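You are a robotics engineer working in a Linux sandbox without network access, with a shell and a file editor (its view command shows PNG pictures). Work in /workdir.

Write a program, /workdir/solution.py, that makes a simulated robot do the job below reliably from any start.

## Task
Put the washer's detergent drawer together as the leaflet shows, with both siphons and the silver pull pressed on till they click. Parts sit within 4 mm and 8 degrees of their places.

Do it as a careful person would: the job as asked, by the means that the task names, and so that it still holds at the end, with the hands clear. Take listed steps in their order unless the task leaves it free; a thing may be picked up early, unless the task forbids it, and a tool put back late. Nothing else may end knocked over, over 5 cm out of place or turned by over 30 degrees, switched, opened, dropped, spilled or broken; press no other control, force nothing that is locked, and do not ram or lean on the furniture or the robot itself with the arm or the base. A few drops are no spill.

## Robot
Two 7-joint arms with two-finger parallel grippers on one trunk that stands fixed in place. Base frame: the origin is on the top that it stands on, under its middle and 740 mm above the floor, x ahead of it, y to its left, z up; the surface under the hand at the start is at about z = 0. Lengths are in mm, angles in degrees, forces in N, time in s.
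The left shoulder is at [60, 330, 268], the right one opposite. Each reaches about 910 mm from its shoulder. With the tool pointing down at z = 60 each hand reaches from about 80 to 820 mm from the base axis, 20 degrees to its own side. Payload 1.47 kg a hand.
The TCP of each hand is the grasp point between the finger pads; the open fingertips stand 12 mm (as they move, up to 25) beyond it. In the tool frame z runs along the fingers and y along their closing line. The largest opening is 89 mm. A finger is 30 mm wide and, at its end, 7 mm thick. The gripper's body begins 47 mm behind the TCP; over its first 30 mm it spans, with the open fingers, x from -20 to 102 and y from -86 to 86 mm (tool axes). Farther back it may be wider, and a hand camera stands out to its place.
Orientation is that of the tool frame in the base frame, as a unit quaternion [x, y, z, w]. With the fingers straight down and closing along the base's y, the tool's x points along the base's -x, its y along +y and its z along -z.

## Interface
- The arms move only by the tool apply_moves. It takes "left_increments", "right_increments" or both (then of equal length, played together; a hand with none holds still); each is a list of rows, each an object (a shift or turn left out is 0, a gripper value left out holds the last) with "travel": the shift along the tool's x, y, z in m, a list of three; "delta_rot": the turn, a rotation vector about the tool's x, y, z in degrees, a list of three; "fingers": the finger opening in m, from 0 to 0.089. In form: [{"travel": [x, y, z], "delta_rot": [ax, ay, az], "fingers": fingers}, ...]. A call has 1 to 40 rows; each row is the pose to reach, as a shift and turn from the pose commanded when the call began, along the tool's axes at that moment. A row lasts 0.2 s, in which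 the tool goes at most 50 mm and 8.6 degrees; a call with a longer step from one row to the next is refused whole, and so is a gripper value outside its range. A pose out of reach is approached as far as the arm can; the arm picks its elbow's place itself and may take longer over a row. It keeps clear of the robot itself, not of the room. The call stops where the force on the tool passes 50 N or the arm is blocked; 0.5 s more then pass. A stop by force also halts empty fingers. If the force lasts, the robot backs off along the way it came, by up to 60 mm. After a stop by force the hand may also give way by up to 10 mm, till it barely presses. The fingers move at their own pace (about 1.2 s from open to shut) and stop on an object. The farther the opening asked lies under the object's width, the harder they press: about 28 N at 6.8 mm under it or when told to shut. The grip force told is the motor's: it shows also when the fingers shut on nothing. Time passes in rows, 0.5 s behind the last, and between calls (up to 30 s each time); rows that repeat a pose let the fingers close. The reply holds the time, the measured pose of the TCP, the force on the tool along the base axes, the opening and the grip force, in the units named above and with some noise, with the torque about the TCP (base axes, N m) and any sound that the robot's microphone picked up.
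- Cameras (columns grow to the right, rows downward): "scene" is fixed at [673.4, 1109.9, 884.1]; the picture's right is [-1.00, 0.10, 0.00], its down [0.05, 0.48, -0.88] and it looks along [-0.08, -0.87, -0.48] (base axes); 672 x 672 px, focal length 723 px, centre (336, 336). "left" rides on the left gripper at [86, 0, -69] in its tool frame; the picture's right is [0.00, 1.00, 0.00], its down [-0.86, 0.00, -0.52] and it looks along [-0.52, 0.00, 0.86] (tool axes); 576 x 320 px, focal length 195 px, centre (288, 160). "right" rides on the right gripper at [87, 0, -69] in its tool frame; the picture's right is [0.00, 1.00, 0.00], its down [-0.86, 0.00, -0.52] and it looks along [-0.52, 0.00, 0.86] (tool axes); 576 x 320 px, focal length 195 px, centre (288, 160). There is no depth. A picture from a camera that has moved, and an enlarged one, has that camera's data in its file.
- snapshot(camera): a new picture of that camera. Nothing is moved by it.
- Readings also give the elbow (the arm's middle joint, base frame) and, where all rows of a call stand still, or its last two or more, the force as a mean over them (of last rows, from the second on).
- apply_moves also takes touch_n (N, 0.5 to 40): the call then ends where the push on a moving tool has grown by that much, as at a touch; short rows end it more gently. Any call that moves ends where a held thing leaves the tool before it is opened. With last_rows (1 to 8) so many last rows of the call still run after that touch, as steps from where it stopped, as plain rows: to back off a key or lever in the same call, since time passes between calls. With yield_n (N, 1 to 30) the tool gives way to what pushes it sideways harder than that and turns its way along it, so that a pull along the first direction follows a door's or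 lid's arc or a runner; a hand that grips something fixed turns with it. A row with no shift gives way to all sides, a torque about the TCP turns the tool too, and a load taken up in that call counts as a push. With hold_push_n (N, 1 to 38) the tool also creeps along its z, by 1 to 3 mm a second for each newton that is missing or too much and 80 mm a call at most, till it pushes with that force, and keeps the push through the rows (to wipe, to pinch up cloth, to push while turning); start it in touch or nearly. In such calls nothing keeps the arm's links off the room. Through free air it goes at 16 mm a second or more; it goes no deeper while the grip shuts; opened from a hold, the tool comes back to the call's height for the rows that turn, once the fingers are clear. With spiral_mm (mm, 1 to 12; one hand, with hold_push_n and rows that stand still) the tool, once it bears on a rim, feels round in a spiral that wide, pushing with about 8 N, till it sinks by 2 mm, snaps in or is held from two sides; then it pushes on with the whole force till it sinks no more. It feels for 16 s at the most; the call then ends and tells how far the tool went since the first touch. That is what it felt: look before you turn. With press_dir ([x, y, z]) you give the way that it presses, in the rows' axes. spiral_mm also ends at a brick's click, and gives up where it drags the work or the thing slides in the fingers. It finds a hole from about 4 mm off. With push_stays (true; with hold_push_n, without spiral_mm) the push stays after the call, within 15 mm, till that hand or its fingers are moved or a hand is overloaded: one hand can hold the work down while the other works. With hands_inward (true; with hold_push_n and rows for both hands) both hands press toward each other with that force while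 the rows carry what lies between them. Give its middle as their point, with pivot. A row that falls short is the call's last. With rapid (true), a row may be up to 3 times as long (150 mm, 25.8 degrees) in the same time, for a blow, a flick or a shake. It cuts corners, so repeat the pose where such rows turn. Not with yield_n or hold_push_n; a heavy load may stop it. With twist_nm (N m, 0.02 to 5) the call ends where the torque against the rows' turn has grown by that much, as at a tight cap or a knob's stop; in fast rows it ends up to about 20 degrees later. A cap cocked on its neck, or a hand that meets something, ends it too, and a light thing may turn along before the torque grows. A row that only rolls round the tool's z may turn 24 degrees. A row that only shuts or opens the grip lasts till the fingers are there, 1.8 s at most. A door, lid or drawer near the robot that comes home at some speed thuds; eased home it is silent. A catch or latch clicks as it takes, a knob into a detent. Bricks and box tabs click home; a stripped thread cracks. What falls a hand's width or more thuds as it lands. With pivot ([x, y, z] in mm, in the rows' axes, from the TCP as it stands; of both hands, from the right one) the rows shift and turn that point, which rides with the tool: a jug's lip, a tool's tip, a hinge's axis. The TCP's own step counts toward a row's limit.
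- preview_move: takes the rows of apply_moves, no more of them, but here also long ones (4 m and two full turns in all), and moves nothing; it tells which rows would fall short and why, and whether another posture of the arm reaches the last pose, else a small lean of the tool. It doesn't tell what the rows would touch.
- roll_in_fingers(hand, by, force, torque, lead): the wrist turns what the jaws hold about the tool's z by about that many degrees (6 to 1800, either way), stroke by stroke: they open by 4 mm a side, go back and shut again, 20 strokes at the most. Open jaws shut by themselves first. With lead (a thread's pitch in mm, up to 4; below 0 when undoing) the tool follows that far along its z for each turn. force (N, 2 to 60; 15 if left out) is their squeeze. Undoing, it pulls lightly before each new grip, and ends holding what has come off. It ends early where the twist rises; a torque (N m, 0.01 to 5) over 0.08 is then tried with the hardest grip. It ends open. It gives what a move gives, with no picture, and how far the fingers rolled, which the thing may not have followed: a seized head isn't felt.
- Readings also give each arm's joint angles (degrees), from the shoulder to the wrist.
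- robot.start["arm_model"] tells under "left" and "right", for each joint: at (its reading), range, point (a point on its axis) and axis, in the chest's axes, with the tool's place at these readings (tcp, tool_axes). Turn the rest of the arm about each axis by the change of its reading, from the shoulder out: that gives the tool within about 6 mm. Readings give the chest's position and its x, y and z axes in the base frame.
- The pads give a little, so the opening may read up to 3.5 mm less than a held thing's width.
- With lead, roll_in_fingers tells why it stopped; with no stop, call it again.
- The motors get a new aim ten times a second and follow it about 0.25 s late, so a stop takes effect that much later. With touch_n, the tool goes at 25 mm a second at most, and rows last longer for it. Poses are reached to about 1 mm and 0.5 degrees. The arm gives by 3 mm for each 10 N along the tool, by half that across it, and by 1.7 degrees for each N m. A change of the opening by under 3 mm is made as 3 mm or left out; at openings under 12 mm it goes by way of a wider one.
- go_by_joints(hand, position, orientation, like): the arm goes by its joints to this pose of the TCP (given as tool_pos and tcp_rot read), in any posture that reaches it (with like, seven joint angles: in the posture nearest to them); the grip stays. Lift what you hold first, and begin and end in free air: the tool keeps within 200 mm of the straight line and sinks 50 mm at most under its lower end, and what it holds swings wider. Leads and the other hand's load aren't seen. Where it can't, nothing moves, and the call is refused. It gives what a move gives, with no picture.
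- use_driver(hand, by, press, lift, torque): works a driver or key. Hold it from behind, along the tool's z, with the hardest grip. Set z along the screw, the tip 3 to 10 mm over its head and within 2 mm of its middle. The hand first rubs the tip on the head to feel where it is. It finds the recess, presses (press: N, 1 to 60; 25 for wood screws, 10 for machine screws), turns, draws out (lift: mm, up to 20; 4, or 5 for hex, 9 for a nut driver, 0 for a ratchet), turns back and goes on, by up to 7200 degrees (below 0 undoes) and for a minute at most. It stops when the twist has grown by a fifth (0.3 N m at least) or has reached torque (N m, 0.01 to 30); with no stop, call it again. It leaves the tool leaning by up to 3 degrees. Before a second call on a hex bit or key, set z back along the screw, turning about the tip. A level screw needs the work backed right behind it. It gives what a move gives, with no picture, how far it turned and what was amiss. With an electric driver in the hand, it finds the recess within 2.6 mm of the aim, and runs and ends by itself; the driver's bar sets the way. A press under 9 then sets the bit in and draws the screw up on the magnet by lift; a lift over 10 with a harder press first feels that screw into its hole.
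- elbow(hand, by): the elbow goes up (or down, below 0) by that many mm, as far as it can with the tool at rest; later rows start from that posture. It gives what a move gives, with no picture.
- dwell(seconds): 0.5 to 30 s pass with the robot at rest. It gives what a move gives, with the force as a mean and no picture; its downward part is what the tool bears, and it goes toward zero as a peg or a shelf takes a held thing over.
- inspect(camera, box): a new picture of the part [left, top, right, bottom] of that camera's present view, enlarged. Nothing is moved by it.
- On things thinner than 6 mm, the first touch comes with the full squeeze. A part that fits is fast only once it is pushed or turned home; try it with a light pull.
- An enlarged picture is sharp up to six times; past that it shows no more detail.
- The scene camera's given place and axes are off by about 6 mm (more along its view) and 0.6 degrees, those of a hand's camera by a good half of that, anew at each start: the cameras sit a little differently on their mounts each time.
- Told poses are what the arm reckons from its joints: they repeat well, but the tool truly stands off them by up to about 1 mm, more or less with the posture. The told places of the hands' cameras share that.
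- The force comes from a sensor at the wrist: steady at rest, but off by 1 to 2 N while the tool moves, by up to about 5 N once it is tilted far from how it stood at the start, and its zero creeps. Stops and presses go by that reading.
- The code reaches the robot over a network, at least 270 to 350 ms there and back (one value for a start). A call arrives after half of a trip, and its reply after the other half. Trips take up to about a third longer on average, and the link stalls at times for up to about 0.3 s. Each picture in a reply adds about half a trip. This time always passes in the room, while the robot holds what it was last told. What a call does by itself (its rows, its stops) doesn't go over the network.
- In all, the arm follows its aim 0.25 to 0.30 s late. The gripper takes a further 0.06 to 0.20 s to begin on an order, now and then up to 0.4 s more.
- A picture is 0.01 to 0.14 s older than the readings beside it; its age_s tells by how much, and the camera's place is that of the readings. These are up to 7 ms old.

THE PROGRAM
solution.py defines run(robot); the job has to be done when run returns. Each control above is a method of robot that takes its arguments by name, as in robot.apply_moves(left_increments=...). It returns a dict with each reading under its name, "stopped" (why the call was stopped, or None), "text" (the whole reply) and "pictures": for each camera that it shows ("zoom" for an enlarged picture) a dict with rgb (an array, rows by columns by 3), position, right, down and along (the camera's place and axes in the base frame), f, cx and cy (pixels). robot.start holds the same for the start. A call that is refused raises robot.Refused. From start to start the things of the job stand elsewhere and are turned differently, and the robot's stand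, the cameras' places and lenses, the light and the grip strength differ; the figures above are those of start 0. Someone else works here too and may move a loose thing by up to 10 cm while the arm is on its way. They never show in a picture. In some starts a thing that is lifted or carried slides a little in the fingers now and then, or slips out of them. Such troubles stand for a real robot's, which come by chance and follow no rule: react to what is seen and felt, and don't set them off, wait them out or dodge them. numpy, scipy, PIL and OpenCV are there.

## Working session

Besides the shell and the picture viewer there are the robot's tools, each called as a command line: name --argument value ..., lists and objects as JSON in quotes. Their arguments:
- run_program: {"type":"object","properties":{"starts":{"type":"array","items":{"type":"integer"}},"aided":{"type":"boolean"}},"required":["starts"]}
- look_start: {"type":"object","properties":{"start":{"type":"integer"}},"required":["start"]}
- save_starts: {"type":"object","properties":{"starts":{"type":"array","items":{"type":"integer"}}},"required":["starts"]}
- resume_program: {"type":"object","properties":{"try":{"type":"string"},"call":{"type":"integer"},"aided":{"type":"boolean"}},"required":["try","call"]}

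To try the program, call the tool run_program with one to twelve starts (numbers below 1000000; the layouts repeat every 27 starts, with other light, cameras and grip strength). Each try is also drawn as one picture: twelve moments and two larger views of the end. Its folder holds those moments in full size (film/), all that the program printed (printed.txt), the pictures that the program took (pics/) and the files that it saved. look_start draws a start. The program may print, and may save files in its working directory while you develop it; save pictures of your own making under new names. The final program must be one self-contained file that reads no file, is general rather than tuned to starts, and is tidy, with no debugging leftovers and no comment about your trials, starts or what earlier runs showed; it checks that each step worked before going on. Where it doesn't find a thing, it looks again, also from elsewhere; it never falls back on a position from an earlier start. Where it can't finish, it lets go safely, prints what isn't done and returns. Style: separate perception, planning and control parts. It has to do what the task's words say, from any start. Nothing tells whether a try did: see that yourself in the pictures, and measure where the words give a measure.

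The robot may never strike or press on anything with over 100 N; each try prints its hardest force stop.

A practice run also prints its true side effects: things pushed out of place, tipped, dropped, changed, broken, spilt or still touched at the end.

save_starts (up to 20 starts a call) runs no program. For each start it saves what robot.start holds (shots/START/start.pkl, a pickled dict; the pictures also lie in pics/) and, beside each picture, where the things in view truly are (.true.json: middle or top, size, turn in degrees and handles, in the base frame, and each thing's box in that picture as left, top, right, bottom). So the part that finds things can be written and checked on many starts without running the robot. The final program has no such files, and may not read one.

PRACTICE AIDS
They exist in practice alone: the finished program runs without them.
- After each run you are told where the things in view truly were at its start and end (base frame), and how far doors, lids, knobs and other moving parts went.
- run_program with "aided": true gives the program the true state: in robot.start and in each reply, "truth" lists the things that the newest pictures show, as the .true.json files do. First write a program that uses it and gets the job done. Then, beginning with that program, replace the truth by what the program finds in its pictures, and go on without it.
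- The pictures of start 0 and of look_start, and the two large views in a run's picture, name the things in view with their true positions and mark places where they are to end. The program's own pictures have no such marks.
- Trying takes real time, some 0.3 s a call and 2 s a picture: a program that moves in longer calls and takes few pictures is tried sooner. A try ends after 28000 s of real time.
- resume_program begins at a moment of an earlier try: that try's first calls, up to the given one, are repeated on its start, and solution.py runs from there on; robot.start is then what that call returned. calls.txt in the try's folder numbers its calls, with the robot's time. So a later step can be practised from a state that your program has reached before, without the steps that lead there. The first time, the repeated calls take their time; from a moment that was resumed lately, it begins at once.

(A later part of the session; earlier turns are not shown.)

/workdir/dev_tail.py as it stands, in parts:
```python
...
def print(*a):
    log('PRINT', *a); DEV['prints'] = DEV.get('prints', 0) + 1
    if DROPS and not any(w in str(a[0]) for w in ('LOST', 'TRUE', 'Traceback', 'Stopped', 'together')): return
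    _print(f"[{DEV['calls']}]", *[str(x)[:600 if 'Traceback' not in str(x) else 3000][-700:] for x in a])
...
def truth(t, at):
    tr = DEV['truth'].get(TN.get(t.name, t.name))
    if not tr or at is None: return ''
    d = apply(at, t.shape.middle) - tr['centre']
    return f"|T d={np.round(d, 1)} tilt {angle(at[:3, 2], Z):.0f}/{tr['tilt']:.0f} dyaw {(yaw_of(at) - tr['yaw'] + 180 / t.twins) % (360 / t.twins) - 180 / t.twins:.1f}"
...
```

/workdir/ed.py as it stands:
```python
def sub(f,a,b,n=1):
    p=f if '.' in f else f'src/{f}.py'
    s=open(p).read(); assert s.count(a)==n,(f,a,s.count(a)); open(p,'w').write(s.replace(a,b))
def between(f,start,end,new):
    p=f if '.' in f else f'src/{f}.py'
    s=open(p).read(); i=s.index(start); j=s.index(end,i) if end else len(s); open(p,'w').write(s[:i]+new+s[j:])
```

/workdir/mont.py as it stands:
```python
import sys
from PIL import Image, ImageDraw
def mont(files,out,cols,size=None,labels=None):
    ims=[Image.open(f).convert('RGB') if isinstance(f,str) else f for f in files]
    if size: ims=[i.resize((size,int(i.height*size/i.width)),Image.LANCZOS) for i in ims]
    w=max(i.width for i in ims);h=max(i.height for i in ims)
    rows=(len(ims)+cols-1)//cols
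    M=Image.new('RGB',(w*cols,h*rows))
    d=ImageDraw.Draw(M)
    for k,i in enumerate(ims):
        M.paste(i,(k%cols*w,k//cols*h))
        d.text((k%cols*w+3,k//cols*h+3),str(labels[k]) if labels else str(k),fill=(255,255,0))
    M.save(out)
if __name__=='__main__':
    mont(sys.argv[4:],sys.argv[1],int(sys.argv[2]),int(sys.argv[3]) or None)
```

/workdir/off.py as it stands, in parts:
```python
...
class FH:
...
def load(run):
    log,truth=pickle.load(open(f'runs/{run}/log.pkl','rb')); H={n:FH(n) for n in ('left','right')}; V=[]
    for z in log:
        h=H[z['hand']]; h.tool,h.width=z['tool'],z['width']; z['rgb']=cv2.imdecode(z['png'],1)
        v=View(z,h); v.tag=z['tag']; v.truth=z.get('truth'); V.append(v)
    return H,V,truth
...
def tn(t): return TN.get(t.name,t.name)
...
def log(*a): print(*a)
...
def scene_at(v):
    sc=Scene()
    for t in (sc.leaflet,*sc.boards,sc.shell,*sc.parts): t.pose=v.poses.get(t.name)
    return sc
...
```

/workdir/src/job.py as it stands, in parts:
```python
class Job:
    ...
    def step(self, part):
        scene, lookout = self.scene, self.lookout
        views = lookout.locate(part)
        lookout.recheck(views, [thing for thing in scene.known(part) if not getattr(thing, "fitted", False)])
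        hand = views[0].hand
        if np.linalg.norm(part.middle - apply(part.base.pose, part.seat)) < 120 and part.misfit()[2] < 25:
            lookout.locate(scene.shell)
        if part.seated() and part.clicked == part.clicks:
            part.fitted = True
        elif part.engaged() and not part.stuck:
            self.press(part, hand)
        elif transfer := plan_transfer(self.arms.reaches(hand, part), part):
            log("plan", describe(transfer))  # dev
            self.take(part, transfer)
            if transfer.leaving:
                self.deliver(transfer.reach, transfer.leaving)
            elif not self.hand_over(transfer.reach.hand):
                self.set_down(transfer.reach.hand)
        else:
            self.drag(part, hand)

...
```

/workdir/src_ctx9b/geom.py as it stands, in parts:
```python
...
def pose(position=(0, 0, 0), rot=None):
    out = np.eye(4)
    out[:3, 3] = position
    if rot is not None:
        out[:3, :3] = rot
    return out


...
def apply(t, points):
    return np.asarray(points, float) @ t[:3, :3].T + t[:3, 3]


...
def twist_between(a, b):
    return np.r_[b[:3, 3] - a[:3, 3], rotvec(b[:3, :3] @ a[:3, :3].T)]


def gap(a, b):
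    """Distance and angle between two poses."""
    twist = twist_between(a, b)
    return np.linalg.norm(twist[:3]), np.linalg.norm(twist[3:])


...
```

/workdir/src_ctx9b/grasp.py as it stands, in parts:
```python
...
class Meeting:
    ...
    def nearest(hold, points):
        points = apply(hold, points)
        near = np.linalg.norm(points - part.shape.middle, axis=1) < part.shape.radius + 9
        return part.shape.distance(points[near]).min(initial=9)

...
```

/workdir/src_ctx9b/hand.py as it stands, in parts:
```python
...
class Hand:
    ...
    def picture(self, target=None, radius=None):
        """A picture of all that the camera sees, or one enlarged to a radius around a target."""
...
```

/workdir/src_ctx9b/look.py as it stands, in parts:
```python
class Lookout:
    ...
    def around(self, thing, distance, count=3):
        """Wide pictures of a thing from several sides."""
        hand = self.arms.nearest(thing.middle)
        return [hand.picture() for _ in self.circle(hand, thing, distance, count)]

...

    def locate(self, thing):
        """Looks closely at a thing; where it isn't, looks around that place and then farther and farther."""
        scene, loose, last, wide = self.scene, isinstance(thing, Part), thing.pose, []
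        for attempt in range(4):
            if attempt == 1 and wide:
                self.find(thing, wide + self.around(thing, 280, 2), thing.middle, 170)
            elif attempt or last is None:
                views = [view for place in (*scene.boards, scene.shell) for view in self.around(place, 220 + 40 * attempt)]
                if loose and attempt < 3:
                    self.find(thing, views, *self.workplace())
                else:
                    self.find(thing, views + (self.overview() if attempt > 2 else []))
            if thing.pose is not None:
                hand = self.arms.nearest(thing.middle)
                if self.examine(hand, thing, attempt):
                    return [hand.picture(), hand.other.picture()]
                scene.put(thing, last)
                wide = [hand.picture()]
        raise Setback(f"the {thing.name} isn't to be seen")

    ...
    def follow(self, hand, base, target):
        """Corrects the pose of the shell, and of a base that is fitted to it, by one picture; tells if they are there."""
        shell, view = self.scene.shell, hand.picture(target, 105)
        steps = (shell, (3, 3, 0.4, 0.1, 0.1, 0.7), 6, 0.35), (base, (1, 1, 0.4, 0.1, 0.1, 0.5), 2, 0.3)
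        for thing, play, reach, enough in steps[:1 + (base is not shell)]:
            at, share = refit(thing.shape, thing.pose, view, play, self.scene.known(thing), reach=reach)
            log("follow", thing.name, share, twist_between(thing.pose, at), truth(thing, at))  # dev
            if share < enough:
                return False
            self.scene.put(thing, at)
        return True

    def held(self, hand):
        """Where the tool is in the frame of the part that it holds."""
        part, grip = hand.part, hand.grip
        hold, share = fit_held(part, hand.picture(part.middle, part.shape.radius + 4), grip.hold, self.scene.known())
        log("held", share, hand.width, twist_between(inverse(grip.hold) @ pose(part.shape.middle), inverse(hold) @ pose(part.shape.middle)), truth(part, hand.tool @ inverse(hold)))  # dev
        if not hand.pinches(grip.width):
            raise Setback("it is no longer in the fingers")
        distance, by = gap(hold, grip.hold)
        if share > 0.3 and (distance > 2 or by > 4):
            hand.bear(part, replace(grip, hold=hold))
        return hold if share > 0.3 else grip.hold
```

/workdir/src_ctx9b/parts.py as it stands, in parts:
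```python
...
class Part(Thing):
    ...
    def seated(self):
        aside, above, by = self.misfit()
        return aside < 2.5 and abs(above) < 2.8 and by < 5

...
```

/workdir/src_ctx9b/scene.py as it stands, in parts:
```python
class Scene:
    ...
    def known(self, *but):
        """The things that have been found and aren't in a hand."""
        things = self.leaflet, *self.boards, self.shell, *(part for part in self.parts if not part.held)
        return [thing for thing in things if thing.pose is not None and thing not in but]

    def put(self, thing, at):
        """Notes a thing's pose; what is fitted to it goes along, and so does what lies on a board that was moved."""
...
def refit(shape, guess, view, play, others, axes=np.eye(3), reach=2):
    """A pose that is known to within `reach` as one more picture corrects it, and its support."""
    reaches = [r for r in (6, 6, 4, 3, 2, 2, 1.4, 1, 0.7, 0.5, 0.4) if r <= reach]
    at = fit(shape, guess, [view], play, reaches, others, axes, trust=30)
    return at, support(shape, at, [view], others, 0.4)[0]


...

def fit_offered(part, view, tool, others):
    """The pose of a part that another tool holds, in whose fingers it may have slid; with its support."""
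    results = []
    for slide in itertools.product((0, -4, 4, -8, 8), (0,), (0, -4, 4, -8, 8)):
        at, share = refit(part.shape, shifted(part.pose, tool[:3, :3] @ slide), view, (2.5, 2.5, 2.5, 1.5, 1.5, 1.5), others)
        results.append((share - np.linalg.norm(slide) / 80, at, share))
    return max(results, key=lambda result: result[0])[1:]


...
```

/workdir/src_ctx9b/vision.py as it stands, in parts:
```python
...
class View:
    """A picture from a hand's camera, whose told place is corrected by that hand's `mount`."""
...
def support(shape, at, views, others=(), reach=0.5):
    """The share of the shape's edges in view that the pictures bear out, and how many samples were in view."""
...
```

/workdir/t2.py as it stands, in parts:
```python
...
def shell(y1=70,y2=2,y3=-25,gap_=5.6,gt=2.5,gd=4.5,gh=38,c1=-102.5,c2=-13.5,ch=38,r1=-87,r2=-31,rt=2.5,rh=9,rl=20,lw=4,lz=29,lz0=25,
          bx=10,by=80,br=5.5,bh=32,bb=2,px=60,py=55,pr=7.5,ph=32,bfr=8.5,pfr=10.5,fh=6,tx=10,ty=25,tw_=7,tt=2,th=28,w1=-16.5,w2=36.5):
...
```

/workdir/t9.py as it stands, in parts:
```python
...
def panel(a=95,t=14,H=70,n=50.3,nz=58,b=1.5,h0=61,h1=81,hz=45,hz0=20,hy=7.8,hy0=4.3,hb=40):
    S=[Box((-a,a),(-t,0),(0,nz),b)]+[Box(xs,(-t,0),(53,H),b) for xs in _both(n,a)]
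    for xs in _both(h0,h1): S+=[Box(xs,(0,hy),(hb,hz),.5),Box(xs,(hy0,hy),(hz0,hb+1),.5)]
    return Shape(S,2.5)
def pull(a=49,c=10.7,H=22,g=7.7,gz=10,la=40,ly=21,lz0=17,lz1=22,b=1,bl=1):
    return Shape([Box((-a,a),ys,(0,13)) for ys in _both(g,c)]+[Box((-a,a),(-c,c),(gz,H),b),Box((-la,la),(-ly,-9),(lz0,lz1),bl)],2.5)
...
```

```bash
cd /workdir; for r in runs/026_start*; do echo "== $r"; grep -E "DROP|PRINT|DRAG|off posture|refused" $r/log.txt | grep -v "dev drop" | sed -E 's/; the commanded.*//' | cut -c1-150 | head -26; done
```

```text
== runs/026_start27
[82 v33 192s] DROP pink siphon swing [-234.17 -12.88 132.55]
[162 v59 348s] DROP blue siphon lift [-186.61 -40.81 118.22]
[238 v80 472s] DROP release catch swing [-85.38 -29.55 130.4 ]
[319 v108 602s] DROP orange flap swing [ 59.04 -25.64 131.65]
[321 v108 607s] off posture [ 92.2 -1. -55.2 118.6 -1.8 62.3 -52.2] [112.24 -2.06 -74.77 118.42 -3.24 62.4 -51. ]
[380 v130 716s] DROP teal flap near [-49.4 0.72 87.71]
[463 v158 864s] DROP dark sieve swing [110.98 92.85 134.87]
[557 v200 1043s] PRINT The dark sieve: the dark sieve isn't to be seen.
[648 v229 1226s] DROP slotted cover swing [-140.82 -150.47 127.6 ]
[706 v249 1312s] DROP gel cup swing [-97.67 -67.03 131.34]
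[744 v263 1385s] PRINT The gel cup: the swing was stopped (left hand): the held thing left the tool
[831 v297 1531s] DROP front panel lift [279.29 -65.12 143.34]
[885 v317 1626s] PRINT The front panel: the approach was stopped in row 1 (right hand): the held thing left the tool
[978 v347 1810s] DROP silver pull lift [354.31 183.14 135.09]
[996 v353 1858s] PRINT The silver pull: the fingers missed it.
[1076 v374 2029s] PRINT The drawer is put together.
[1076 v374 2029s] PRINT TRUE worst 2.0 mm silver pull, 2 deg; off: [] real 2205s
== runs/026_start29
[87 v33 208s] DROP pink siphon swing [135.54 20.17 129.51]
[159 v54 329s] DROP blue siphon swing [115.68 15.48 127.49]
[243 v81 494s] DROP release catch swing [ 222.3 -196.34 116.51]
[336 v123 661s] PRINT The release catch: the release catch isn't to be seen.
[427 v165 841s] PRINT The release catch: the release catch isn't to be seen.
[519 v207 1029s] PRINT The release catch: the release catch isn't to be seen.
[519 v207 1029s] PRINT LOST release catch [373.00 1141.00 -733.00]
[543 v214 1072s] DROP orange flap swing [ 162.55 -117.24 133.41]
[641 v245 1256s] DROP teal flap swing [-182.17 8.91 134.49]
[741 v278 1445s] DROP dark sieve near [-50.06 70.28 89.92]
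[794 v298 1532s] DROP slotted cover over [ 10.53 -57.28 118.12]
[838 v315 1607s] DROP gel cup lift [239.82 26.79 131.89]
[921 v343 1764s] DROP front panel swing [-138.16 9.35 143.98]
[1051 v381 2034s] off posture [ 55.2 -0.2 -42.2 125.5 5.4 40.5 -20.8] [ 97.55 -2.28 -83.95 125.52 1.8 40.45 -18. ]
[1079 v392 2088s] DROP silver pull swing [-257.75 8.43 131.9 ]
[1153 v413 2244s] PRINT Not fitted: release catch.
[1153 v413 2244s] PRINT TRUE worst 1356.0 mm release catch, 87 deg; off: [release catch] real 2416s
== runs/026_start32
[87 v35 219s] DROP pink siphon swing [ 60.35 56.77 152.71]
[165 v56 368s] DROP blue siphon lift [-253.48 124.22 128.88]
[245 v79 506s] DROP release catch over [ 9.62 25.06 130.38]
[296 v98 588s] DROP orange flap over [ 60.86 -24.56 134.1 ]
[374 v126 732s] DROP teal flap lift [194.47 26.78 134.79]
[462 v156 888s] DROP dark sieve swing [110.74 49.17 134.38]
[561 v187 1077s] DROP slotted cover swing [-224.15 21.22 118.32]
[618 v207 1169s] DROP gel cup swing [-189.22 -92.97 134.85]
[704 v237 1320s] DROP front panel near [ -0.23 -121.42 78.42]
[742 v254 1382s] off posture [ 21.5 0.7 -3.6 133.8 -1. 45.7 72.5] [ 67.71 0.97 -49.88 133.94 -0.23 45.42 72. ]
[750 v256 1395s] DROP silver pull near [ -0.04 -128.54 105.35]
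[790 v273 1467s] PRINT The drawer is put together.
[790 v273 1467s] PRINT TRUE worst 1.6 mm silver pull, 2 deg; off: [] real 1608s
== runs/026_start33
[86 v33 220s] DROP pink siphon swing [220.62 -4.58 134.97]
[173 v57 380s] DROP blue siphon lift [244.93 14.35 117.91]
[255 v80 520s] DROP release catch swing [ 9.81 24.97 130.36]
[301 v97 599s] DROP orange flap swing [129.57 -47.77 133.93]
[318 v103 648s] PRINT The orange flap: the fingers missed it.
[424 v137 866s] DROP teal flap swing [-192.51 -28.94 134.76]
[426 v137 870s] off posture [-20.3 -1. 39.8 118.6 1.6 62.8 108.8] [-36.92 -1.4 56.02 118.6 2.39 62.86 108. ]
[517 v168 1050s] DROP dark sieve lift [-332.26 -32.81 134.78]
[613 v203 1219s] DROP slotted cover swing [248.31 147.27 120.81]
[685 v225 1338s] DROP gel cup swing [-49.82 -57.99 129.95]
[735 v244 1426s] DROP front panel over [ 0.01 -117.85 150.57]
[815 v278 1594s] PRINT The front panel: the front panel isn't to be seen.
[912 v320 1802s] PRINT The front panel: the front panel isn't to be seen.
[975 v351 1928s] PRINT The front panel: it is no longer there.
[1068 v393 2117s] PRINT The front panel: the front panel isn't to be seen.
[1068 v393 2117s] PRINT LOST front panel [1427.00 -277.00 -729.00]
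[1112 v405 2232s] PRINT The silver pull: the front panel has moved.
[1153 v416 2312s] off posture [ 7.9 1.7 3.5 111.5 -2.9 66.6 74.6] [-14.05 2.02 25.71 111.32 -3.51 66.86 75. ]
[1163 v418 2327s] PRINT The silver pull: the swing was stopped (left hand): the arm was blocked (upper arm on something outside)
[1194 v425 2379s] PRINT The silver pull: the swing was stopped (left hand): the arm was blocked (upper arm on something outside)
[1312 v454 2580s] off posture [ 0.7 -0.9 14.2 117.5 0.8 63.5 -15.6] [ 36.48 -1.06 -21.34 117.73 0.26 63.53 -15. ]
[1379 v472 2698s] PRINT The silver pull: the front panel isn't to be seen.
[1543 v516 2994s] PRINT The silver pull: the front panel isn't to be seen.
[1654 v544 3189s] off posture [ 13.6 -3.4 22.2 120.6 1.6 63.1 4.7] [ 29.76 -2.92 6.46 120.41 0.46 63.2 6. ]
[1709 v560 3279s] PRINT The silver pull: the front panel isn't to be seen.
[1709 v560 3279s] PRINT LOST silver pull [319.00 479.00 340.00]
== runs/026_start36
[117 v43 268s] DROP pink siphon near [61.83 55.26 82.81]
[181 v65 372s] DROP blue siphon over [ 8.09 75.83 129.91]
[289 v92 602s] DROP release catch swing [ 94.03 -7.68 137.87]
[377 v121 787s] DROP orange flap swing [ 23.12 -176.36 133.72]
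[475 v157 955s] DROP teal flap swing [-49.97 1.44 133.64]
[518 v175 1038s] PRINT The dark sieve: the lift was stopped in row 6 (right hand): the held thing left the tool
[545 v184 1080s] DROP dark sieve swing [-49.9 70.09 133.89]
[601 v208 1165s] DROP slotted cover swing [ 187.02 -233.59 126.99]
[655 v226 1251s] off posture [ 24. 1.9 -0.5 136. 11. 41.1 -81.7] [ 5.71 1.83 17.88 136.12 10.01 40.97 -81. ]
[668 v228 1272s] DROP gel cup swing [ 60.74 -112.54 133.59]
[706 v240 1346s] PRINT The gel cup: it doesn't find its way in.
[779 v271 1466s] PRINT The front panel: the lift was stopped in row 6 (right hand): the held thing left the tool
[801 v278 1519s] DROP front panel lift [106.08 458.21 120.08]
[893 v308 1693s] DROP silver pull lift [-32.23 220.19 128.18]
[911 v314 1725s] PRINT The silver pull: the lift was stopped in row 6 (right hand): the held thing left the tool
[926 v320 1752s] PRINT The silver pull: it is no longer there.
[964 v335 1817s] PRINT The silver pull: the front panel has moved.
[1006 v348 1886s] PRINT The silver pull: the front panel has moved.
[1015 v349 1901s] off posture [ 30. 0.1 -13. 123.7 11.8 48.2 84.4] [ 48.47 0.18 -31.51 123.59 12.1 48.4 84. ]
[1046 v361 1949s] PRINT The silver pull: the front panel has moved.
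[1046 v361 1949s] PRINT LOST silver pull [607.00 56.00 109.00]
[1068 v366 1994s] PRINT Not fitted: silver pull.
[1068 v366 1994s] PRINT TRUE worst 143.3 mm silver pull, 45 deg; off: [silver pull] real 2264s
== runs/026_start41
[54 v21 162s] off posture [ 14.3 -2. -13.1 139.4 -1.1 43.2 -87.8] [ 32.09 -2.16 -30.76 139.23 -2.27 43.41 -87. ]
[113 v45 251s] DROP pink siphon near [59.87 54.05 82.76]
[177 v67 362s] DROP blue siphon near [10.03 77.77 82.17]
[241 v92 461s] DROP release catch lift [207.74 42.17 132.69]
[256 v98 486s] off posture [-16.9 0.2 26.5 133.8 -2.1 45.7 -18.8] [-68.21 0.73 78.04 133.9 -3.11 45.67 -18. ]
[335 v121 653s] DROP orange flap swing [119.49 -44.01 134.57]
[432 v157 826s] DROP teal flap lift [-210.67 -87.38 156.85]
[536 v192 1006s] DROP dark sieve swing [-218.32 -37.21 156.53]
[637 v234 1217s] PRINT The dark sieve: the dark sieve isn't to be seen.
[740 v271 1432s] DROP slotted cover lift [289.88 129.9 153.47]
[809 v293 1544s] DROP gel cup over [-50.52 -58.11 130.86]
[851 v310 1611s] DROP front panel swing [-74.74 -91.4 148.4 ]
[952 v352 1827s] PRINT The front panel: the front panel isn't to be seen.
[1047 v394 2035s] PRINT The front panel: the front panel isn't to be seen.
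[1142 v436 2238s] PRINT The front panel: the front panel isn't to be seen.
[1142 v436 2238s] PRINT LOST front panel [700.00 -38.00 -729.00]
[1167 v443 2290s] DROP silver pull swing [-170.05 -79.58 258.92]
[1223 v461 2413s] PRINT The silver pull: the front panel has moved.
[1407 v508 2713s] PRINT The silver pull: the front panel isn't to be seen.
[1501 v531 2864s] off posture [ 23.2 0.8 7.4 126.1 1.1 53.1 149.7] [ 0.53 0.92 30.08 126.15 0.77 53.27 150. ]
[1611 v555 3051s] PRINT The silver pull: the front panel isn't to be seen.
[1707 v578 3212s] off posture [ 23.1 0.9 7.5 125.9 1. 53.3 149.8] [-11.86 1.18 42.53 125.99 0.53 53.42 150. ]
[1815 v602 3398s] PRINT The silver pull: the front panel isn't to be seen.
[1815 v602 3398s] PRINT LOST silver pull [649.00 -93.00 257.00]
[1840 v607 3456s] PRINT Not fitted: slotted cover, front panel, silver pull.
[1840 v607 3456s] PRINT TRUE worst 777.3 mm front panel, 92 deg; off: [front panel silver pull] real 3929s
== runs/026_start44
[84 v33 213s] DROP pink siphon swing [ 301.21 -118.59 131.9 ]
[177 v59 382s] DROP blue siphon over [ 10.82 76.89 139.75]
[244 v81 494s] DROP release catch near [ 9.89 24.48 78.67]
[286 v100 557s] DROP orange flap swing [ 60.31 -24.32 133.63]
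[342 v120 661s] DROP teal flap swing [-107.35 -9.3 134.71]
[456 v158 897s] DROP dark sieve swing [-67.57 62.91 134.17]
[552 v200 1099s] PRINT The dark sieve: the dark sieve isn't to be seen.
[609 v225 1216s] DRAG [15.95 1.21 0. ] [-0.2 -0.47 -0.94 -0.11 0.04 0.04] [ 0.4 -0.3 0.6]
[711 v257 1411s] PRINT The slotted cover: it is no longer there.
[735 v264 1447s] DROP slotted cover swing [282.08 -76.7 118.72]
[798 v284 1553s] DROP gel cup lift [195.02 45.07 132.31]
[883 v312 1710s] DROP front panel swing [-249.32 88.39 142.63]
[985 v347 1915s] DROP silver pull over [ -0.44 -129.15 140.41]
[1028 v364 1991s] PRINT The drawer is put together.
[1028 v364 1991s] PRINT TRUE worst 2.4 mm silver pull, 3 deg; off: [] real 2076s
== runs/026_start46
[87 v33 221s] DROP pink siphon swing [ 51.71 64.59 128.52]
[102 v39 253s] DRAG [15.67 -3.24 0. ] [-0.28 -0.17 -0.63 0. 0. 0.3 ] [0. 0.5 1.1]
[172 v60 393s] DROP blue siphon swing [107.76 95.52 123.98]
[268 v86 563s] DROP release catch swing [ 9.37 23.98 131.09]
[308 v103 625s] DROP orange flap lift [201.85 12.33 134.67]
[419 v140 830s] DROP teal flap lift [-197.54 -75.86 135.34]
[520 v176 1001s] DROP dark sieve swing [-221.76 -46.57 134.64]
[619 v212 1173s] DROP slotted cover over [ 9.25 -57.62 126.9 ]
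[659 v229 1236s] DROP gel cup lift [161.36 164.05 140.93]
[745 v257 1388s] DROP front panel swing [-163.23 -0.83 144.44]
[867 v295 1669s] DROP silver pull swing [ -0.6 -128.21 126.77]
[907 v312 1738s] PRINT The drawer is put together.
[907 v312 1738s] PRINT TRUE worst 1.9 mm silver pull, 2 deg; off: [] real 1954s
```

```bash
cd /workdir && awk -F'[][ ]' '$2>=880' runs/026_start36/log.txt | grep -v recheck | cut -c1-200 | head -70; grep -h "follow front panel" runs/02[1-6]_start*/log.txt | awk '{print $7}' | sort -n | awk '{a[NR]=$1} END{print NR, a[1],a[3],a[6],a[10],a[20],a[40],a[int(NR/2)]}'
```

```text
[881 v306 1664s] plan right to seat cost 6.6 grip 0.1 w32 pick tilt 8 camup True open 48 c1.5 | place tilt 8 open 48 drop 0 c4.7
[885 v307 1678s] in view 111.50
[885 v307 1678s] confirm silver pull 0.74 [ 0.46 0.37 0.61 -0.49 -0.09 -0.04] |T d=[1.4 0.6 0.8] tilt 0/0 dyaw -0.1
[885 v307 1678s] settled 0 [0.18 0.22 0.65]
[886 v307 1682s] down [-0.11 0.58 -0.09 -0.22 0.24 -0.14]
[887 v307 1684s] shut 32.00 [-0.7 0.2 0.1]
[889 v308 1686s] held 0.73 32.00 [ 0.14 0.86 -0.02 0.04 -0.42 0.11] |T d=[1.3 0.8 1.1] tilt 0/0 dyaw -0.1
[893 v308 1693s] DROP silver pull lift [-32.23 220.19 128.18]
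[893 v308 1693s] PRINT The silver pull: dev drop.
[902 v311 1704s] find silver pull 38 0.74 [2.32 2.32 2.32 2.32] |T d=[ 1.1 -0.2 0.7] tilt 2/0 dyaw 0.2
[904 v313 1704s] plan right to seat cost 8.7 grip 0.7 w32 pick tilt 9 camup True open 38 c2.9 | place tilt 8 open 48 drop 0 c4.9
[908 v314 1718s] in view 111.00
[908 v314 1718s] confirm silver pull 0.73 [ 0.05 0.15 0.49 -0.12 -0.08 0.01] |T d=[ 1.2 -0. 1.2] tilt 2/0 dyaw 0.2
[908 v314 1718s] settled 0 [0.5 0.04 0.52]
[909 v314 1721s] down [ 0.11 0.02 0.21 -0.06 -0.17 -0.39]
[910 v314 1722s] shut 32.00 [-0.8 0.4 0.2]
[911 v314 1725s] STOPPED apply_moves stopped in row 6 (right hand): the held thing left the tool; the commanded pose is now the measured one
[911 v314 1725s] PRINT The silver pull: the lift was stopped in row 6 (right hand): the held thing left the tool; the commanded pose is now the measured one.
[920 v317 1736s] find silver pull 38 0.70 [2.31 2.30 2.30 2.30] |T d=[ 1.6 -0.2 -0.1] tilt 1/0 dyaw -0.2
[922 v319 1736s] plan right to seat cost 9.6 grip 0.7 w32 pick tilt 8 camup False open 38 c4.1 | place tilt 8 open 48 drop 0 c4.6
[926 v320 1752s] in view 128.50
[926 v320 1752s] confirm silver pull 0.12 [-0.39 -0. 0.01 0.08 -0.01 -0.19] |T d=[ 98.2 -12.2 -0.1] tilt 1/0 dyaw -3.4
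[926 v320 1752s] PRINT The silver pull: it is no longer there.
[935 v323 1765s] find silver pull 38 0.38 [1.12 1.09 1.00 0.97] |T d=[85.3 47.9 27.6] tilt 150/0 dyaw 98.3
[940 v326 1774s] find silver pull 170 0.80 [2.30 2.30 2.30 2.30] |T d=[0.2 1.1 0.2] tilt 2/0 dyaw -0.7
[946 v329 1786s] find silver pull 38 0.79 [2.44 2.44 2.44 2.44] |T d=[0.7 0.7 0.4] tilt 1/0 dyaw -0.0
[948 v331 1786s] plan right to seat cost 11.1 grip 2.0 w32 pick tilt 8 camup False open 48 c2.9 | place tilt 8 open 48 drop 0 c6.0
[952 v332 1798s] in view 132.50
[952 v332 1798s] confirm silver pull 0.74 [-0.06 0.14 0.13 0.15 -0.06 0.13] |T d=[0.6 0.8 0.5] tilt 1/0 dyaw 0.1
[952 v332 1798s] settled 0 [0.55 0.38 0.54]
[953 v332 1801s] down [-0.03 0.44 0.67 0.14 -0.03 0.09]
[954 v332 1803s] shut 32.00 [-0.7 0. 0. ]
[956 v333 1805s] held 0.78 32.00 [ 0.09 -0.33 0.18 0.1 -0.04 -0.27] |T d=[0.9 0.5 0.8] tilt 1/0 dyaw 0.3
[963 v334 1817s] held 0.72 32.00 [ 0.24 1.55 -0.15 0.06 -0.19 0.08] |T d=[0.8 1.7 0.7] tilt 2/1 dyaw 0.1
[964 v335 1817s] follow shell 0.64 [-0.33 0.68 0.15 -0.01 0. 0.03] |T d=[1.1 1.3 0.1] tilt 0/0 dyaw 0.5
[964 v335 1817s] follow front panel 0.15 [-0.18 -0.41 0.01 0. -0. 0.07] |T d=[-1.7 -0.7 -0. ] tilt 2/2 dyaw 0.5
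[964 v335 1817s] PRINT The silver pull: the front panel has moved.
[980 v338 1842s] find shell 130 0.70 [1.95 1.95 1.15 1.13] |T d=[1.2 0.9 0. ] tilt 0/0 dyaw 0.4
[993 v343 1865s] find front panel 38 0.71 [2.47 2.46 2.46 2.46] |T d=[-1. -0.9 -0.3] tilt 2/2 dyaw 0.4
[993 v343 1865s] mark front panel [17.39 13.44]
[996 v346 1865s] held 0.72 32.00 [ 0.38 -0.63 1.06 0.02 -1.13 0.46] |T d=[ 0.8 -0.1 1.4] tilt 6/6 dyaw -0.6
[1005 v347 1886s] held 0.64 32.00 [-0.25 0.87 0.47 -0.14 -0.26 0.17] |T d=[0.2 1. 2.1] tilt 1/1 dyaw 0.2
[1006 v348 1886s] follow shell 0.65 [-0.07 0.24 0.13 -0. 0.01 0.03] |T d=[1.1 1.2 0.1] tilt 0/0 dyaw 0.5
[1006 v348 1886s] follow front panel 0.12 [-0.04 -0.23 0. 0. -0. 0.02] |T d=[-1.1 -0.9 -0.2] tilt 2/2 dyaw 0.5
[1006 v348 1886s] PRINT The silver pull: the front panel has moved.
[1015 v349 1901s] off posture [ 30. 0.1 -13. 123.7 11.8 48.2 84.4] [ 48.47 0.18 -31.51 123.59 12.1 48.4 84. ]
[1021 v351 1910s] find shell 130 0.69 [1.90 1.90 1.32 1.06] |T d=[1.3 0.9 0. ] tilt 0/0 dyaw 0.5
[1034 v356 1930s] find front panel 38 0.73 [2.50 2.50 2.50 2.50] |T d=[-0.4 -1.1 -0.5] tilt 2/2 dyaw 0.5
[1034 v356 1930s] mark front panel [17.47 13.83]
[1037 v359 1930s] held 0.61 32.00 [ 0.53 -0.46 6.28 -0.18 -0.79 0.1 ] |T d=[ 0.9 -0.7 -2.2] tilt 7/4 dyaw -0.3
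[1045 v360 1949s] held 0.56 32.00 [ 0.31 1.06 -0.29 0.03 0.83 0.09] |T d=[-0.4 0.5 -0.9] tilt 2/4 dyaw 0.1
[1046 v361 1949s] follow shell 0.66 [-0.36 0.1 0.08 -0.01 -0. 0.02] |T d=[0.9 1. 0.1] tilt 0/0 dyaw 0.5
[1046 v361 1949s] follow front panel 0.21 [ 0.88 0.39 0.02 -0. 0.01 -0.2 ] |T d=[ 0.1 -0.6 -0.4] tilt 2/2 dyaw 0.3
[1046 v361 1949s] PRINT The silver pull: the front panel has moved.
[1046 v361 1949s] PRINT LOST silver pull [607.00 56.00 109.00]
[1049 v362 1954s] held 0.61 32.00 [-0.47 0.13 0.26 -0.04 -0.64 0.23] |T d=[ 0.5 0.5 -2.1] tilt 1/5 dyaw -0.1
[1051 v362 1960s] settled 2 [0.01 0.46 0.83]
[1052 v362 1963s] set down [-0.26 0.49 -0.92 0.05 0.05 0.25] [-1.2 0.1 0.5]
[1067 v366 1989s] find shell 20 0.64 [1.86 1.86 0.75 0.64] |T d=[1.2 0.8 0. ] tilt 0/0 dyaw 0.5
[1067 v366 1989s] FINAL pink siphon True 0.69 [0.74 -0.17 0.91]
[1067 v366 1989s] FINAL blue siphon True 0.65 [0.50 0.31 1.25]
[1067 v366 1989s] FINAL release catch True 0.71 [0.33 0.30 0.66]
[1067 v366 1989s] FINAL orange flap True 0.67 [0.36 0.93 0.90]
[1067 v366 1989s] FINAL teal flap True 0.65 [1.10 0.26 0.88]
[1067 v366 1989s] FINAL dark sieve True 0.63 [0.48 -0.91 1.16]
[1067 v366 1989s] FINAL slotted cover True 0.69 [0.64 0.55 0.85]
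[1067 v366 1989s] FINAL gel cup True 0.70 [0.12 0.82 1.07]
[1067 v366 1989s] FINAL front panel True 0.68 [1.57 0.44 1.13]
[1067 v366 1989s] FINAL silver pull False 0.77 [136.90 -39.85 44.91]
[1068 v366 1994s] PRINT Not fitted: silver pull.
137 0.03 0.04 0.12 0.37 0.48 0.56 0.63
```

```bash
cd /workdir && export OMP_NUM_THREADS=1 OPENBLAS_NUM_THREADS=1 && cat v1.py; python v1.py 026_start36 335,348,361 "front panel"; grep -H "follow front panel" runs/02[1-6]_start*/log.txt | awk '$7<0.48' | cut -c1-170
```

```text
exec(open('off.py').read())
V=load2(sys.argv[1]); ids=[int(a) for a in sys.argv[2].split(',')]
if len(sys.argv)>3 and sys.argv[3]=='raw': mont([Image.fromarray(V[i].rgb) for i in ids],'pics/m.png',min(3,len(ids)) if len(ids)!=4 else 2,576,ids)
else: show(V,ids,min(3,len(ids)) if len(ids)!=4 else 2,576,only=sys.argv[3].split(',') if len(sys.argv)>3 else None)
runs/021_start14/log.txt:[616 v213 1159s] follow front panel 0.06 [ 0.01 0.06 0.02 -0. -0. 0.03] |T d=[3.7 0.5 3.8] tilt 1/0 dyaw -0.2
runs/021_start14/log.txt:[645 v227 1206s] follow front panel 0.03 [ 0. -0.18 0. -0. -0. 0.01] |T d=[3.6 0.4 3.7] tilt 1/0 dyaw -0.1
runs/021_start14/log.txt:[657 v235 1222s] follow front panel 0.03 [ 0. 0.01 0.01 -0. 0. 0.01] |T d=[3.7 0.3 3.6] tilt 1/0 dyaw -0.5
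runs/021_start16/log.txt:[464 v157 891s] follow front panel 0.37 [-0.93 -0.08 0. 0. -0. -0.13] |T d=[-0.4 0.5 0.9] tilt 1/0 dyaw -0.6
runs/021_start16/log.txt:[481 v165 920s] follow front panel 0.39 [-0.93 0.02 0. -0. -0.01 -0.11] |T d=[-0.4 0.6 1. ] tilt 1/0 dyaw -0.5
runs/021_start16/log.txt:[496 v173 946s] follow front panel 0.41 [-0.6 -0.22 0. 0. -0.01 -0.19] |T d=[0. 0.5 0.7] tilt 1/0 dyaw -0.6
runs/021_start16/log.txt:[499 v175 949s] follow front panel 0.46 [-0.47 0.13 -0.04 0. -0. -0.13] |T d=[-0.6 0.5 0.7] tilt 1/0 dyaw -0.7
runs/022_start26/log.txt:[491 v176 945s] follow front panel 0.44 [ 0.33 0.11 -0.04 0.01 0. -0.01] |T d=[-0.3 -1.2 1.8] tilt 2/2 dyaw 0.1
runs/024_start52/log.txt:[474 v158 975s] follow front panel 0.40 [-0.06 -0.3 0.08 0. -0. 0.11] |T d=[ 0.4 -0.7 -0.6] tilt 2/2 dyaw -0.2
runs/025_start110/log.txt:[475 v165 915s] follow front panel 0.44 [-0.09 0.11 0.02 0. 0. 0.03] |T d=[ 0.2 -0.6 1. ] tilt 2/2 dyaw -0.3
runs/025_start118/log.txt:[502 v172 982s] follow front panel 0.41 [ 0.49 -0.02 0.04 0. 0. -0.17] |T d=[ 0.1 -0.6 0.6] tilt 0/2 dyaw -0.7
runs/025_start40/log.txt:[547 v186 1051s] follow front panel 0.30 [ 0.72 0.16 0. -0. 0. -0.07] |T d=[0.5 1. 0.8] tilt 2/2 dyaw -0.6
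runs/025_start51/log.txt:[509 v173 988s] follow front panel 0.45 [ 0.69 0.33 0.01 -0. 0. 0.22] |T d=[-0.9 -0.2 -0.1] tilt 2/2 dyaw 0.5
runs/025_start98/log.txt:[518 v187 1031s] follow front panel 0.44 [ 0.2 -0.19 0.03 0. 0. 0.03] |T d=[-0.7 0.9 1.2] tilt 1/1 dyaw -0.0
runs/026_start33/log.txt:[1112 v405 2232s] follow front panel 0.04 [ 0.05 -0.27 0.01 -0. 0. 0.02] |T d=[-759.2 245.2 773.6] tilt 4/90 dyaw 45.4
runs/026_start36/log.txt:[964 v335 1817s] follow front panel 0.15 [-0.18 -0.41 0.01 0. -0. 0.07] |T d=[-1.7 -0.7 -0. ] tilt 2/2 dyaw 0.5
runs/026_start36/log.txt:[1006 v348 1886s] follow front panel 0.12 [-0.04 -0.23 0. 0. -0. 0.02] |T d=[-1.1 -0.9 -0.2] tilt 2/2 dyaw 0.5
runs/026_start36/log.txt:[1046 v361 1949s] follow front panel 0.21 [ 0.88 0.39 0.02 -0. 0.01 -0.2 ] |T d=[ 0.1 -0.6 -0.4] tilt 2/2 dyaw 0.3
runs/026_start41/log.txt:[1223 v461 2413s] follow front panel 0.12 [ 0.26 -0.38 -0.01 0. 0. -0.15] |T d=[-71.8 55. 877.4] tilt 5/90 dyaw -150.2
```

View /workdir/pics/m.png

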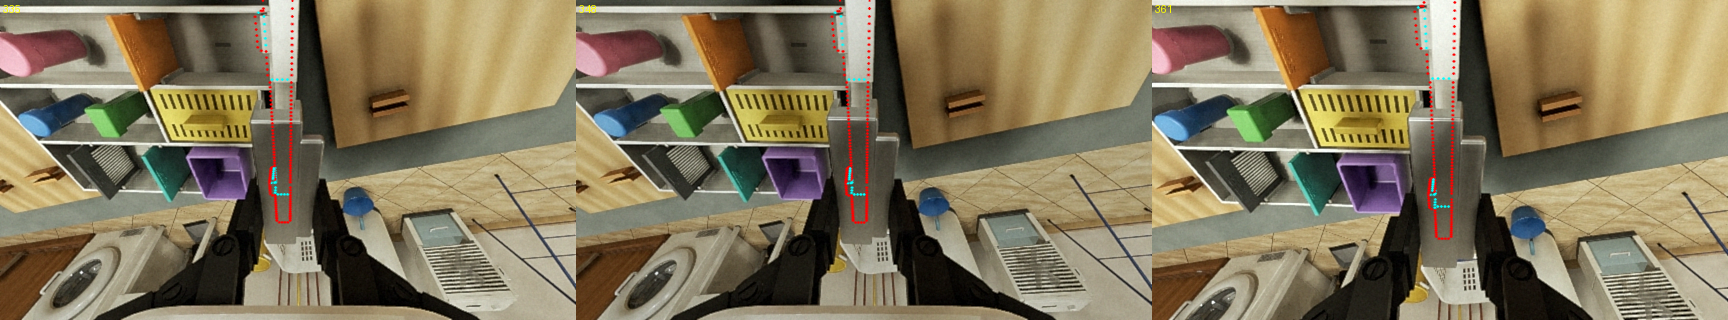

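```bash
cd /workdir && export OMP_NUM_THREADS=1 OPENBLAS_NUM_THREADS=1 && awk -F'[][ ]' '$2>=845 && $2<=880' runs/026_start36/log.txt | grep -v recheck | cut -c1-170 | tail -12; cat > t56.py <<'E'
"""replay of the looks at the panel under the pull"""
exec(open('off.py').read())
import re
def multi(shape,guess,view,others):
    res=[]
    for dx,dy in itertools.product((0,-2.5,2.5),(0,-1.5,1.5,-3,3)):
        at,share=refit(shape,guess@pose((dx,dy,0)),view,(1,1,0.4,0.1,0.1,0.5),others)
        res.append((share-np.linalg.norm(at[:3,3]-guess[:3,3])/PEN,at,share))
    return max(res,key=lambda r:r[0])[1:]
PEN=float(sys.argv[1])
for r in sorted(glob.glob('runs/02[1-6]_start*'))[int(sys.argv[2])::2]:
    if not os.path.exists(r+'/log.pkl'): continue
    txt=open(r+'/log.txt').read(); ids=[int(m[1]) for m in re.finditer(r'v(\d+) \d+s\] follow front panel',txt)]
    if not ids: continue
    L,T=pickle.load(open(r+'/log.pkl','rb'))
    for i in ids[:2]+[j for j in ids[2:] if r.endswith(('026_start36','021_start14'))]:
        z=L[i]; h=FH(z['hand']); h.tool,h.width,h.mount,h.white=z['tool'],z['width'],z['mount'],z['white']; z['rgb']=cv2.imdecode(z['png'],1)
        v=View(z,h); v.poses=z['poses']; sc=scene_at(v); panel,pull=sc.parts[-2:]
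        for p in sc.parts[:-1]: p.fitted=True
        if z['width']>15: pull.held=True; v.loads=[pull]
        at,s=refit(sc.shell.shape,sc.shell.pose,v,(3,3,0.4,0.1,0.1,0.7),sc.known(sc.shell),reach=6); sc.put(sc.shell,at)
        bias=sc.shell.middle-z['truth'][tn(sc.shell)]['centre']; tc=np.array(z['truth'][tn(panel)]['centre'])
        e=lambda at:((apply(at,panel.shape.middle)-tc-bias)@at[:3,:3])[:2].round(1)
        a,sa=refit(panel.shape,panel.pose,v,(1,1,0.4,0.1,0.1,0.5),sc.known(panel)); b,sb=multi(panel.shape,panel.pose,v,sc.known(panel))
        print(r[5:],i,'prior',e(panel.pose),'now',e(a),f'{sa:.2f}','multi',e(b),f'{sb:.2f}','*' if gap(a,b)[0]>0.8 else '',flush=True)
E
(timeout 560 python t56.py 25 0 > o1.txt 2>&1 &); timeout 560 python t56.py 25 1 > o2.txt 2>&1; sleep 10; cat o1.txt o2.txt | grep -E '\*|start36|Error|line'; cat o1.txt o2.txt | wc -l
```

```text
[846 v291 1599s] settled 5 [0.37 0.61 0.51]
[847 v291 1602s] lead 13.82 False [-1. -0.7 -1.3] [ -0.01 -0.23 -13.82 -0.03 -0. 0.22]
[848 v291 1606s] in 0.68 False [-1.2 -0.7 1.8] [-0.38 -0.16 -0.68 -0.06 0.04 0.16]
[860 v294 1632s] find front panel 38 0.73 [2.49 2.49 2.49 2.49] |T d=[-1.1 -1. -0.2] tilt 2/2 dyaw 0.4
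[860 v294 1632s] mark front panel [17.85 14.2 ]
[871 v299 1654s] find shell 130 0.69 [1.92 1.92 1.11 1.01] |T d=[1.4 0.7 0. ] tilt 0/0 dyaw 0.4
[873 v301 1654s] CHECKPOINT silver pull real 1935s
[879 v304 1664s] find silver pull 38 0.67 [2.24 2.23 2.23 2.22] |T d=[0.9 0.1 0.2] tilt 1/0 dyaw -0.1
  File "/workdir/t56.py", line 21, in <module>
  File "src/scene.py", line 27, in refit
  File "src/vision.py", line 204, in fit
  File "src/vision.py", line 204, in <genexpr>
  File "src/vision.py", line 144, in match_edges
  File "src/geom.py", line 47, in inverse
TypeError: 'NoneType' object is not subscriptable
  File "/workdir/t56.py", line 21, in <module>
  File "src/scene.py", line 27, in refit
  File "src/vision.py", line 204, in fit
  File "src/vision.py", line 204, in <genexpr>
  File "src/vision.py", line 144, in match_edges
  File "src/geom.py", line 47, in inverse
TypeError: 'NoneType' object is not subscriptable
36
```

```bash
cd /workdir && export OMP_NUM_THREADS=1 OPENBLAS_NUM_THREADS=1 && sed -i "s/        if z\['width'\]>15: pull.held=True/        if pull.pose is None: continue\n        if z['width']>15: pull.held=True/" t56.py && (timeout 560 python t56.py 25 0 > o1.txt 2>&1 &); cd /workdir; timeout 560 python t56.py 25 1 > o2.txt 2>&1; sleep 15; cat o1.txt o2.txt | grep -E '\*|start36|Error|line'; cat o1.txt o2.txt | wc -l
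```

```text
021_start14 213 prior [ 0.6 -3.5] now [ 0.7 -3.5] 0.06 multi [ 0.5 -0.5] 0.65 *
025_start128 212 prior [0.4 1. ] now [0.4 0.1] 0.58 multi [ 2.5 -0.5] 0.71 *
025_start128 214 prior [0.4 0.1] now [ 0.4 -0.3] 0.69 multi [ 2.6 -0.8] 0.77 *
026_start36 335 prior [2.  2.3] now [2.1 2.7] 0.15 multi [-0.  -0.1] 0.67 *
026_start36 348 prior [1.6 2.4] now [1.6 2.6] 0.12 multi [-0.2  0. ] 0.68 *
026_start36 361 prior [1.1 2.4] now [0.4 1.8] 0.21 multi [ 0.3 -0.2] 0.73 *
024_start74 161 prior [ 1.1 -0. ] now [1.6 0.1] 0.66 multi [1.6 1.1] 0.76 *
024_start74 163 prior [1.6 0.1] now [2.  0.2] 0.68 multi [2.  1.1] 0.78 *
026_start33 405 prior [255.5 791.1] now [255.2 791.1] 0.05 multi [257.4 788.2] 0.13 *
52
```

```bash
cd /workdir && python - <<'E'
exec(open('ed.py').read())
sub('scene','''def fit_offered(''','''def fit_hung(part, view, others):
    """The pose of a part that hangs on the shell with some play; with its support."""
    results = []
    for shift in itertools.product((0, -2.5, 2.5), (0, -1.5, 1.5, -3, 3), (0,)):
        at, share = refit(part.shape, part.pose @ pose(shift), view, (1, 1, 0.4, 0.1, 0.1, 0.5), others)
        results.append((share - gap(at, part.pose)[0] / 25, at, share))
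        if results[0][2] > 0.5:
            break
    return max(results, key=lambda result: result[0])[1:]


def fit_offered(''')
between('look','''        shell, view = self.scene.shell, hand.picture(target, 105)''','''    def held(self, hand):''','''        scene, shell, view = self.scene, self.scene.shell, hand.picture(target, 105)
        at, share = refit(shell.shape, shell.pose, view, (3, 3, 0.4, 0.1, 0.1, 0.7), scene.known(shell), reach=6)
        log("follow shell", share, twist_between(shell.pose, at), truth(shell, at))  # dev
        if share > 0.35 and base is not shell:
            scene.put(shell, at)
            at, share = fit_hung(base, view, scene.known(base))
            log("follow", base.name, share, twist_between(base.pose, at), truth(base, at))  # dev
        if share > 0.35:
            scene.put(base, at)
        return share > 0.35

''')
sub('look','''    def locate(self, thing):''','''    def locate(self, thing, looker=None):''')
sub('look','''                hand = self.arms.nearest(thing.middle)
                if self.examine''','''                hand = looker if looker and not attempt else self.arms.nearest(thing.middle)
                if self.examine''')
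sub('job','''            lookout.locate(scene.shell)
        if part.seated()''','''            lookout.locate(scene.shell, hand)
        if part.seated()''')
E
for a in "27 463 620" "41 536 720" "44 456 640"; do set -- $a; echo == $1; awk -F'[][ ]' -v a=$2 -v b=$3 '$2>=a && $2<=b' runs/026_start$1/log.txt | grep -E "find|plan|DROP|mark|DRAG" | cut -c1-170 | head -18; done
```

```text
== 27
[463 v158 864s] DROP dark sieve swing [110.98 92.85 134.87]
[471 v161 875s] find dark sieve 38 0.59 [1.74 1.73 1.71 1.70] |T d=[-1.1 -1.1 2.6] tilt 71/75 dyaw -0.6
[477 v164 886s] find dark sieve 170 0.72 [2.06 2.02 2.01 1.99] |T d=[ 79.1 -100.5 30.1] tilt 67/75 dyaw -72.4
[483 v167 896s] find dark sieve 38 0.38 [1.48 1.47 1.45 1.40] |T d=[ 85.8 -114.5 23.8] tilt 90/75 dyaw 0.8
[507 v177 939s] find dark sieve 280 0.40 [1.39 1.39 1.39 1.35] |T d=[ 74.9 461. 21.6] tilt 5/75 dyaw -87.8
[513 v180 954s] find dark sieve 38 0.42 [1.48 1.48 1.47 1.45] |T d=[ 65.1 437.2 25.7] tilt 103/75 dyaw 34.2
[548 v196 1015s] find dark sieve 550 0.39 [1.73 1.72 1.71 1.71] |T d=[ 73.9 356.8 26.6] tilt 4/75 dyaw -88.1
[556 v199 1043s] find dark sieve 38 0.53 [1.81 1.71 1.70 1.63] |T d=[ 87.5 386.6 22.8] tilt 24/75 dyaw -87.4
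[564 v203 1058s] find dark sieve 38 0.60 [1.88 1.88 1.88 1.88] |T d=[-1.3 -1.3 2. ] tilt 73/75 dyaw 0.2
[564 v203 1058s] mark dark sieve [ 0.79 -0.09]
[568 v204 1071s] mark dark sieve [ 1.42 -0.08]
[570 v206 1071s] plan right to seat cost 17.3 grip 10.9 w62 pick tilt 50 camup True open 78 c2.4 | place tilt 22 open 78 drop 8 c3.0
[612 v215 1155s] find dark sieve 38 0.77 [2.45 2.25 2.24 2.22] |T d=[-1.2 -0.7 0.2] tilt 1/0 dyaw 0.3
[612 v215 1155s] mark dark sieve [ 1.46 -0.3 ]
== 41
[536 v192 1006s] DROP dark sieve swing [-218.32 -37.21 156.53]
[545 v195 1018s] find dark sieve 38 0.35 [1.35 1.23 1.13 1.10] |T d=[ -3. -37.6 34.1] tilt 1/90 dyaw -82.2
[550 v198 1027s] find dark sieve 170 0.71 [1.89 1.77 1.76 1.63] |T d=[ 13.3 -251.7 32.6] tilt 5/90 dyaw -83.0
[556 v201 1038s] find dark sieve 38 0.45 [1.58 1.57 1.56 1.52] |T d=[ 14.4 -254.7 34.9] tilt 90/90 dyaw 8.3
[582 v211 1088s] find dark sieve 280 0.34 [1.41 1.39 1.33 1.31] |T d=[ 55.4 -71.4 33.9] tilt 4/90 dyaw 7.5
[591 v214 1116s] find dark sieve 38 0.43 [1.73 1.66 1.66 1.66] |T d=[ 58.3 -109.9 32.8] tilt 1/90 dyaw 7.4
[629 v230 1191s] find dark sieve 550 0.31 [1.43 1.43 1.42 1.42] |T d=[ 39.3 326. 33.5] tilt 4/90 dyaw 3.9
[636 v233 1217s] find dark sieve 38 0.49 [1.74 1.72 1.69 1.69] |T d=[ 55.2 335.3 27.7] tilt 28/90 dyaw 3.8
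[644 v237 1232s] find dark sieve 38 0.11 [1.16 1.08 1.08 1.06] |T d=[-13.1 -56.7 53. ] tilt 71/90 dyaw 50.6
[649 v240 1241s] find dark sieve 170 0.46 [1.60 1.59 1.50 1.49] |T d=[ -8.1 -34. 33.7] tilt 4/90 dyaw -81.8
[655 v243 1252s] find dark sieve 38 0.66 [2.00 2.00 1.92 1.90] |T d=[-0.7 -0.9 0.8] tilt 90/90 dyaw -0.4
[655 v243 1252s] mark dark sieve [4.43 0.05]
[657 v245 1252s] plan right PASS cost 24.8 grip 8.2 w54 pick tilt 14 open 60 c2.6 skims True
[709 v257 1377s] find dark sieve 38 0.72 [2.21 2.21 2.18 2.07] |T d=[-1.4 -1. -0.5] tilt 1/0 dyaw -0.4
[709 v257 1377s] mark dark sieve [ 1.26 -0.24]
[717 v262 1390s] find shell 130 0.57 [1.86 1.86 1.08 1.03] |T d=[-0.5 0.2 0. ] tilt 0/0 dyaw -0.3
== 44
[456 v158 897s] DROP dark sieve swing [-67.57 62.91 134.17]
[464 v161 908s] find dark sieve 38 0.53 [1.75 1.74 1.73 1.73] |T d=[ 6.5 0.1 34.4] tilt 2/90 dyaw -82.9
[469 v164 919s] find dark sieve 170 0.53 [1.74 1.74 1.71 1.71] |T d=[-23.1 -75.8 27.1] tilt 19/90 dyaw 1.6
[475 v167 931s] find dark sieve 38 0.55 [1.85 1.83 1.79 1.76] |T d=[-12.3 -76.7 30.4] tilt 86/90 dyaw 76.8
[499 v177 978s] find dark sieve 280 0.39 [1.23 1.20 1.19 1.13] |T d=[ 6.1 2.6 22.6] tilt 3/90 dyaw -85.1
[506 v180 1000s] find dark sieve 38 0.45 [1.56 1.55 1.53 1.51] |T d=[ 6.7 -2.9 24.9] tilt 0/90 dyaw -84.6
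[543 v196 1073s] find dark sieve 550 0.37 [1.56 1.51 1.50 1.49] |T d=[168.7 308.6 32.5] tilt 1/90 dyaw -87.0
[551 v199 1099s] find dark sieve 38 0.52 [1.78 1.70 1.66 1.66] |T d=[181.3 316.4 21.3] tilt 27/90 dyaw -87.1
[560 v203 1116s] find dark sieve 38 0.51 [1.69 1.63 1.59 1.58] |T d=[ 6.7 -2.8 24.6] tilt 1/90 dyaw -85.1
[565 v206 1126s] find dark sieve 170 0.45 [1.49 1.47 1.46 1.46] |T d=[ 15.9 -88.1 33.6] tilt 8/90 dyaw 4.0
[572 v209 1138s] find dark sieve 38 0.55 [1.51 1.47 1.46 1.43] |T d=[ 4. -1.6 32.3] tilt 4/90 dyaw -87.2
[595 v219 1176s] find dark sieve 280 0.37 [1.19 1.14 1.13 1.12] |T d=[ 6.1 2.7 22. ] tilt 4/90 dyaw -84.8
[602 v222 1196s] find dark sieve 38 0.71 [1.74 1.74 1.74 1.69] |T d=[-1.7 -0.1 0.4] tilt 90/90 dyaw 0.6
[602 v222 1196s] mark dark sieve [1.37 0.01]
[609 v225 1216s] DRAG [15.95 1.21 0. ] [-0.2 -0.47 -0.94 -0.11 0.04 0.04] [ 0.4 -0.3 0.6]
[619 v228 1232s] find dark sieve 38 0.72 [1.70 1.70 1.68 1.61] |T d=[-1.5 -0.1 -0. ] tilt 89/90 dyaw -0.2
[619 v228 1232s] mark dark sieve [0.35 0.05]
[623 v229 1243s] mark dark sieve [0.58 0.1 ]
```

```bash
cd /workdir && export OMP_NUM_THREADS=1 OPENBLAS_NUM_THREADS=1 && python v1.py 026_start41 193,194,195,196,197,198 raw && cp pics/m.png pics/m1.png && python v1.py 026_start44 159,160,161,162,163,164 raw
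```

```text
(no output)
```

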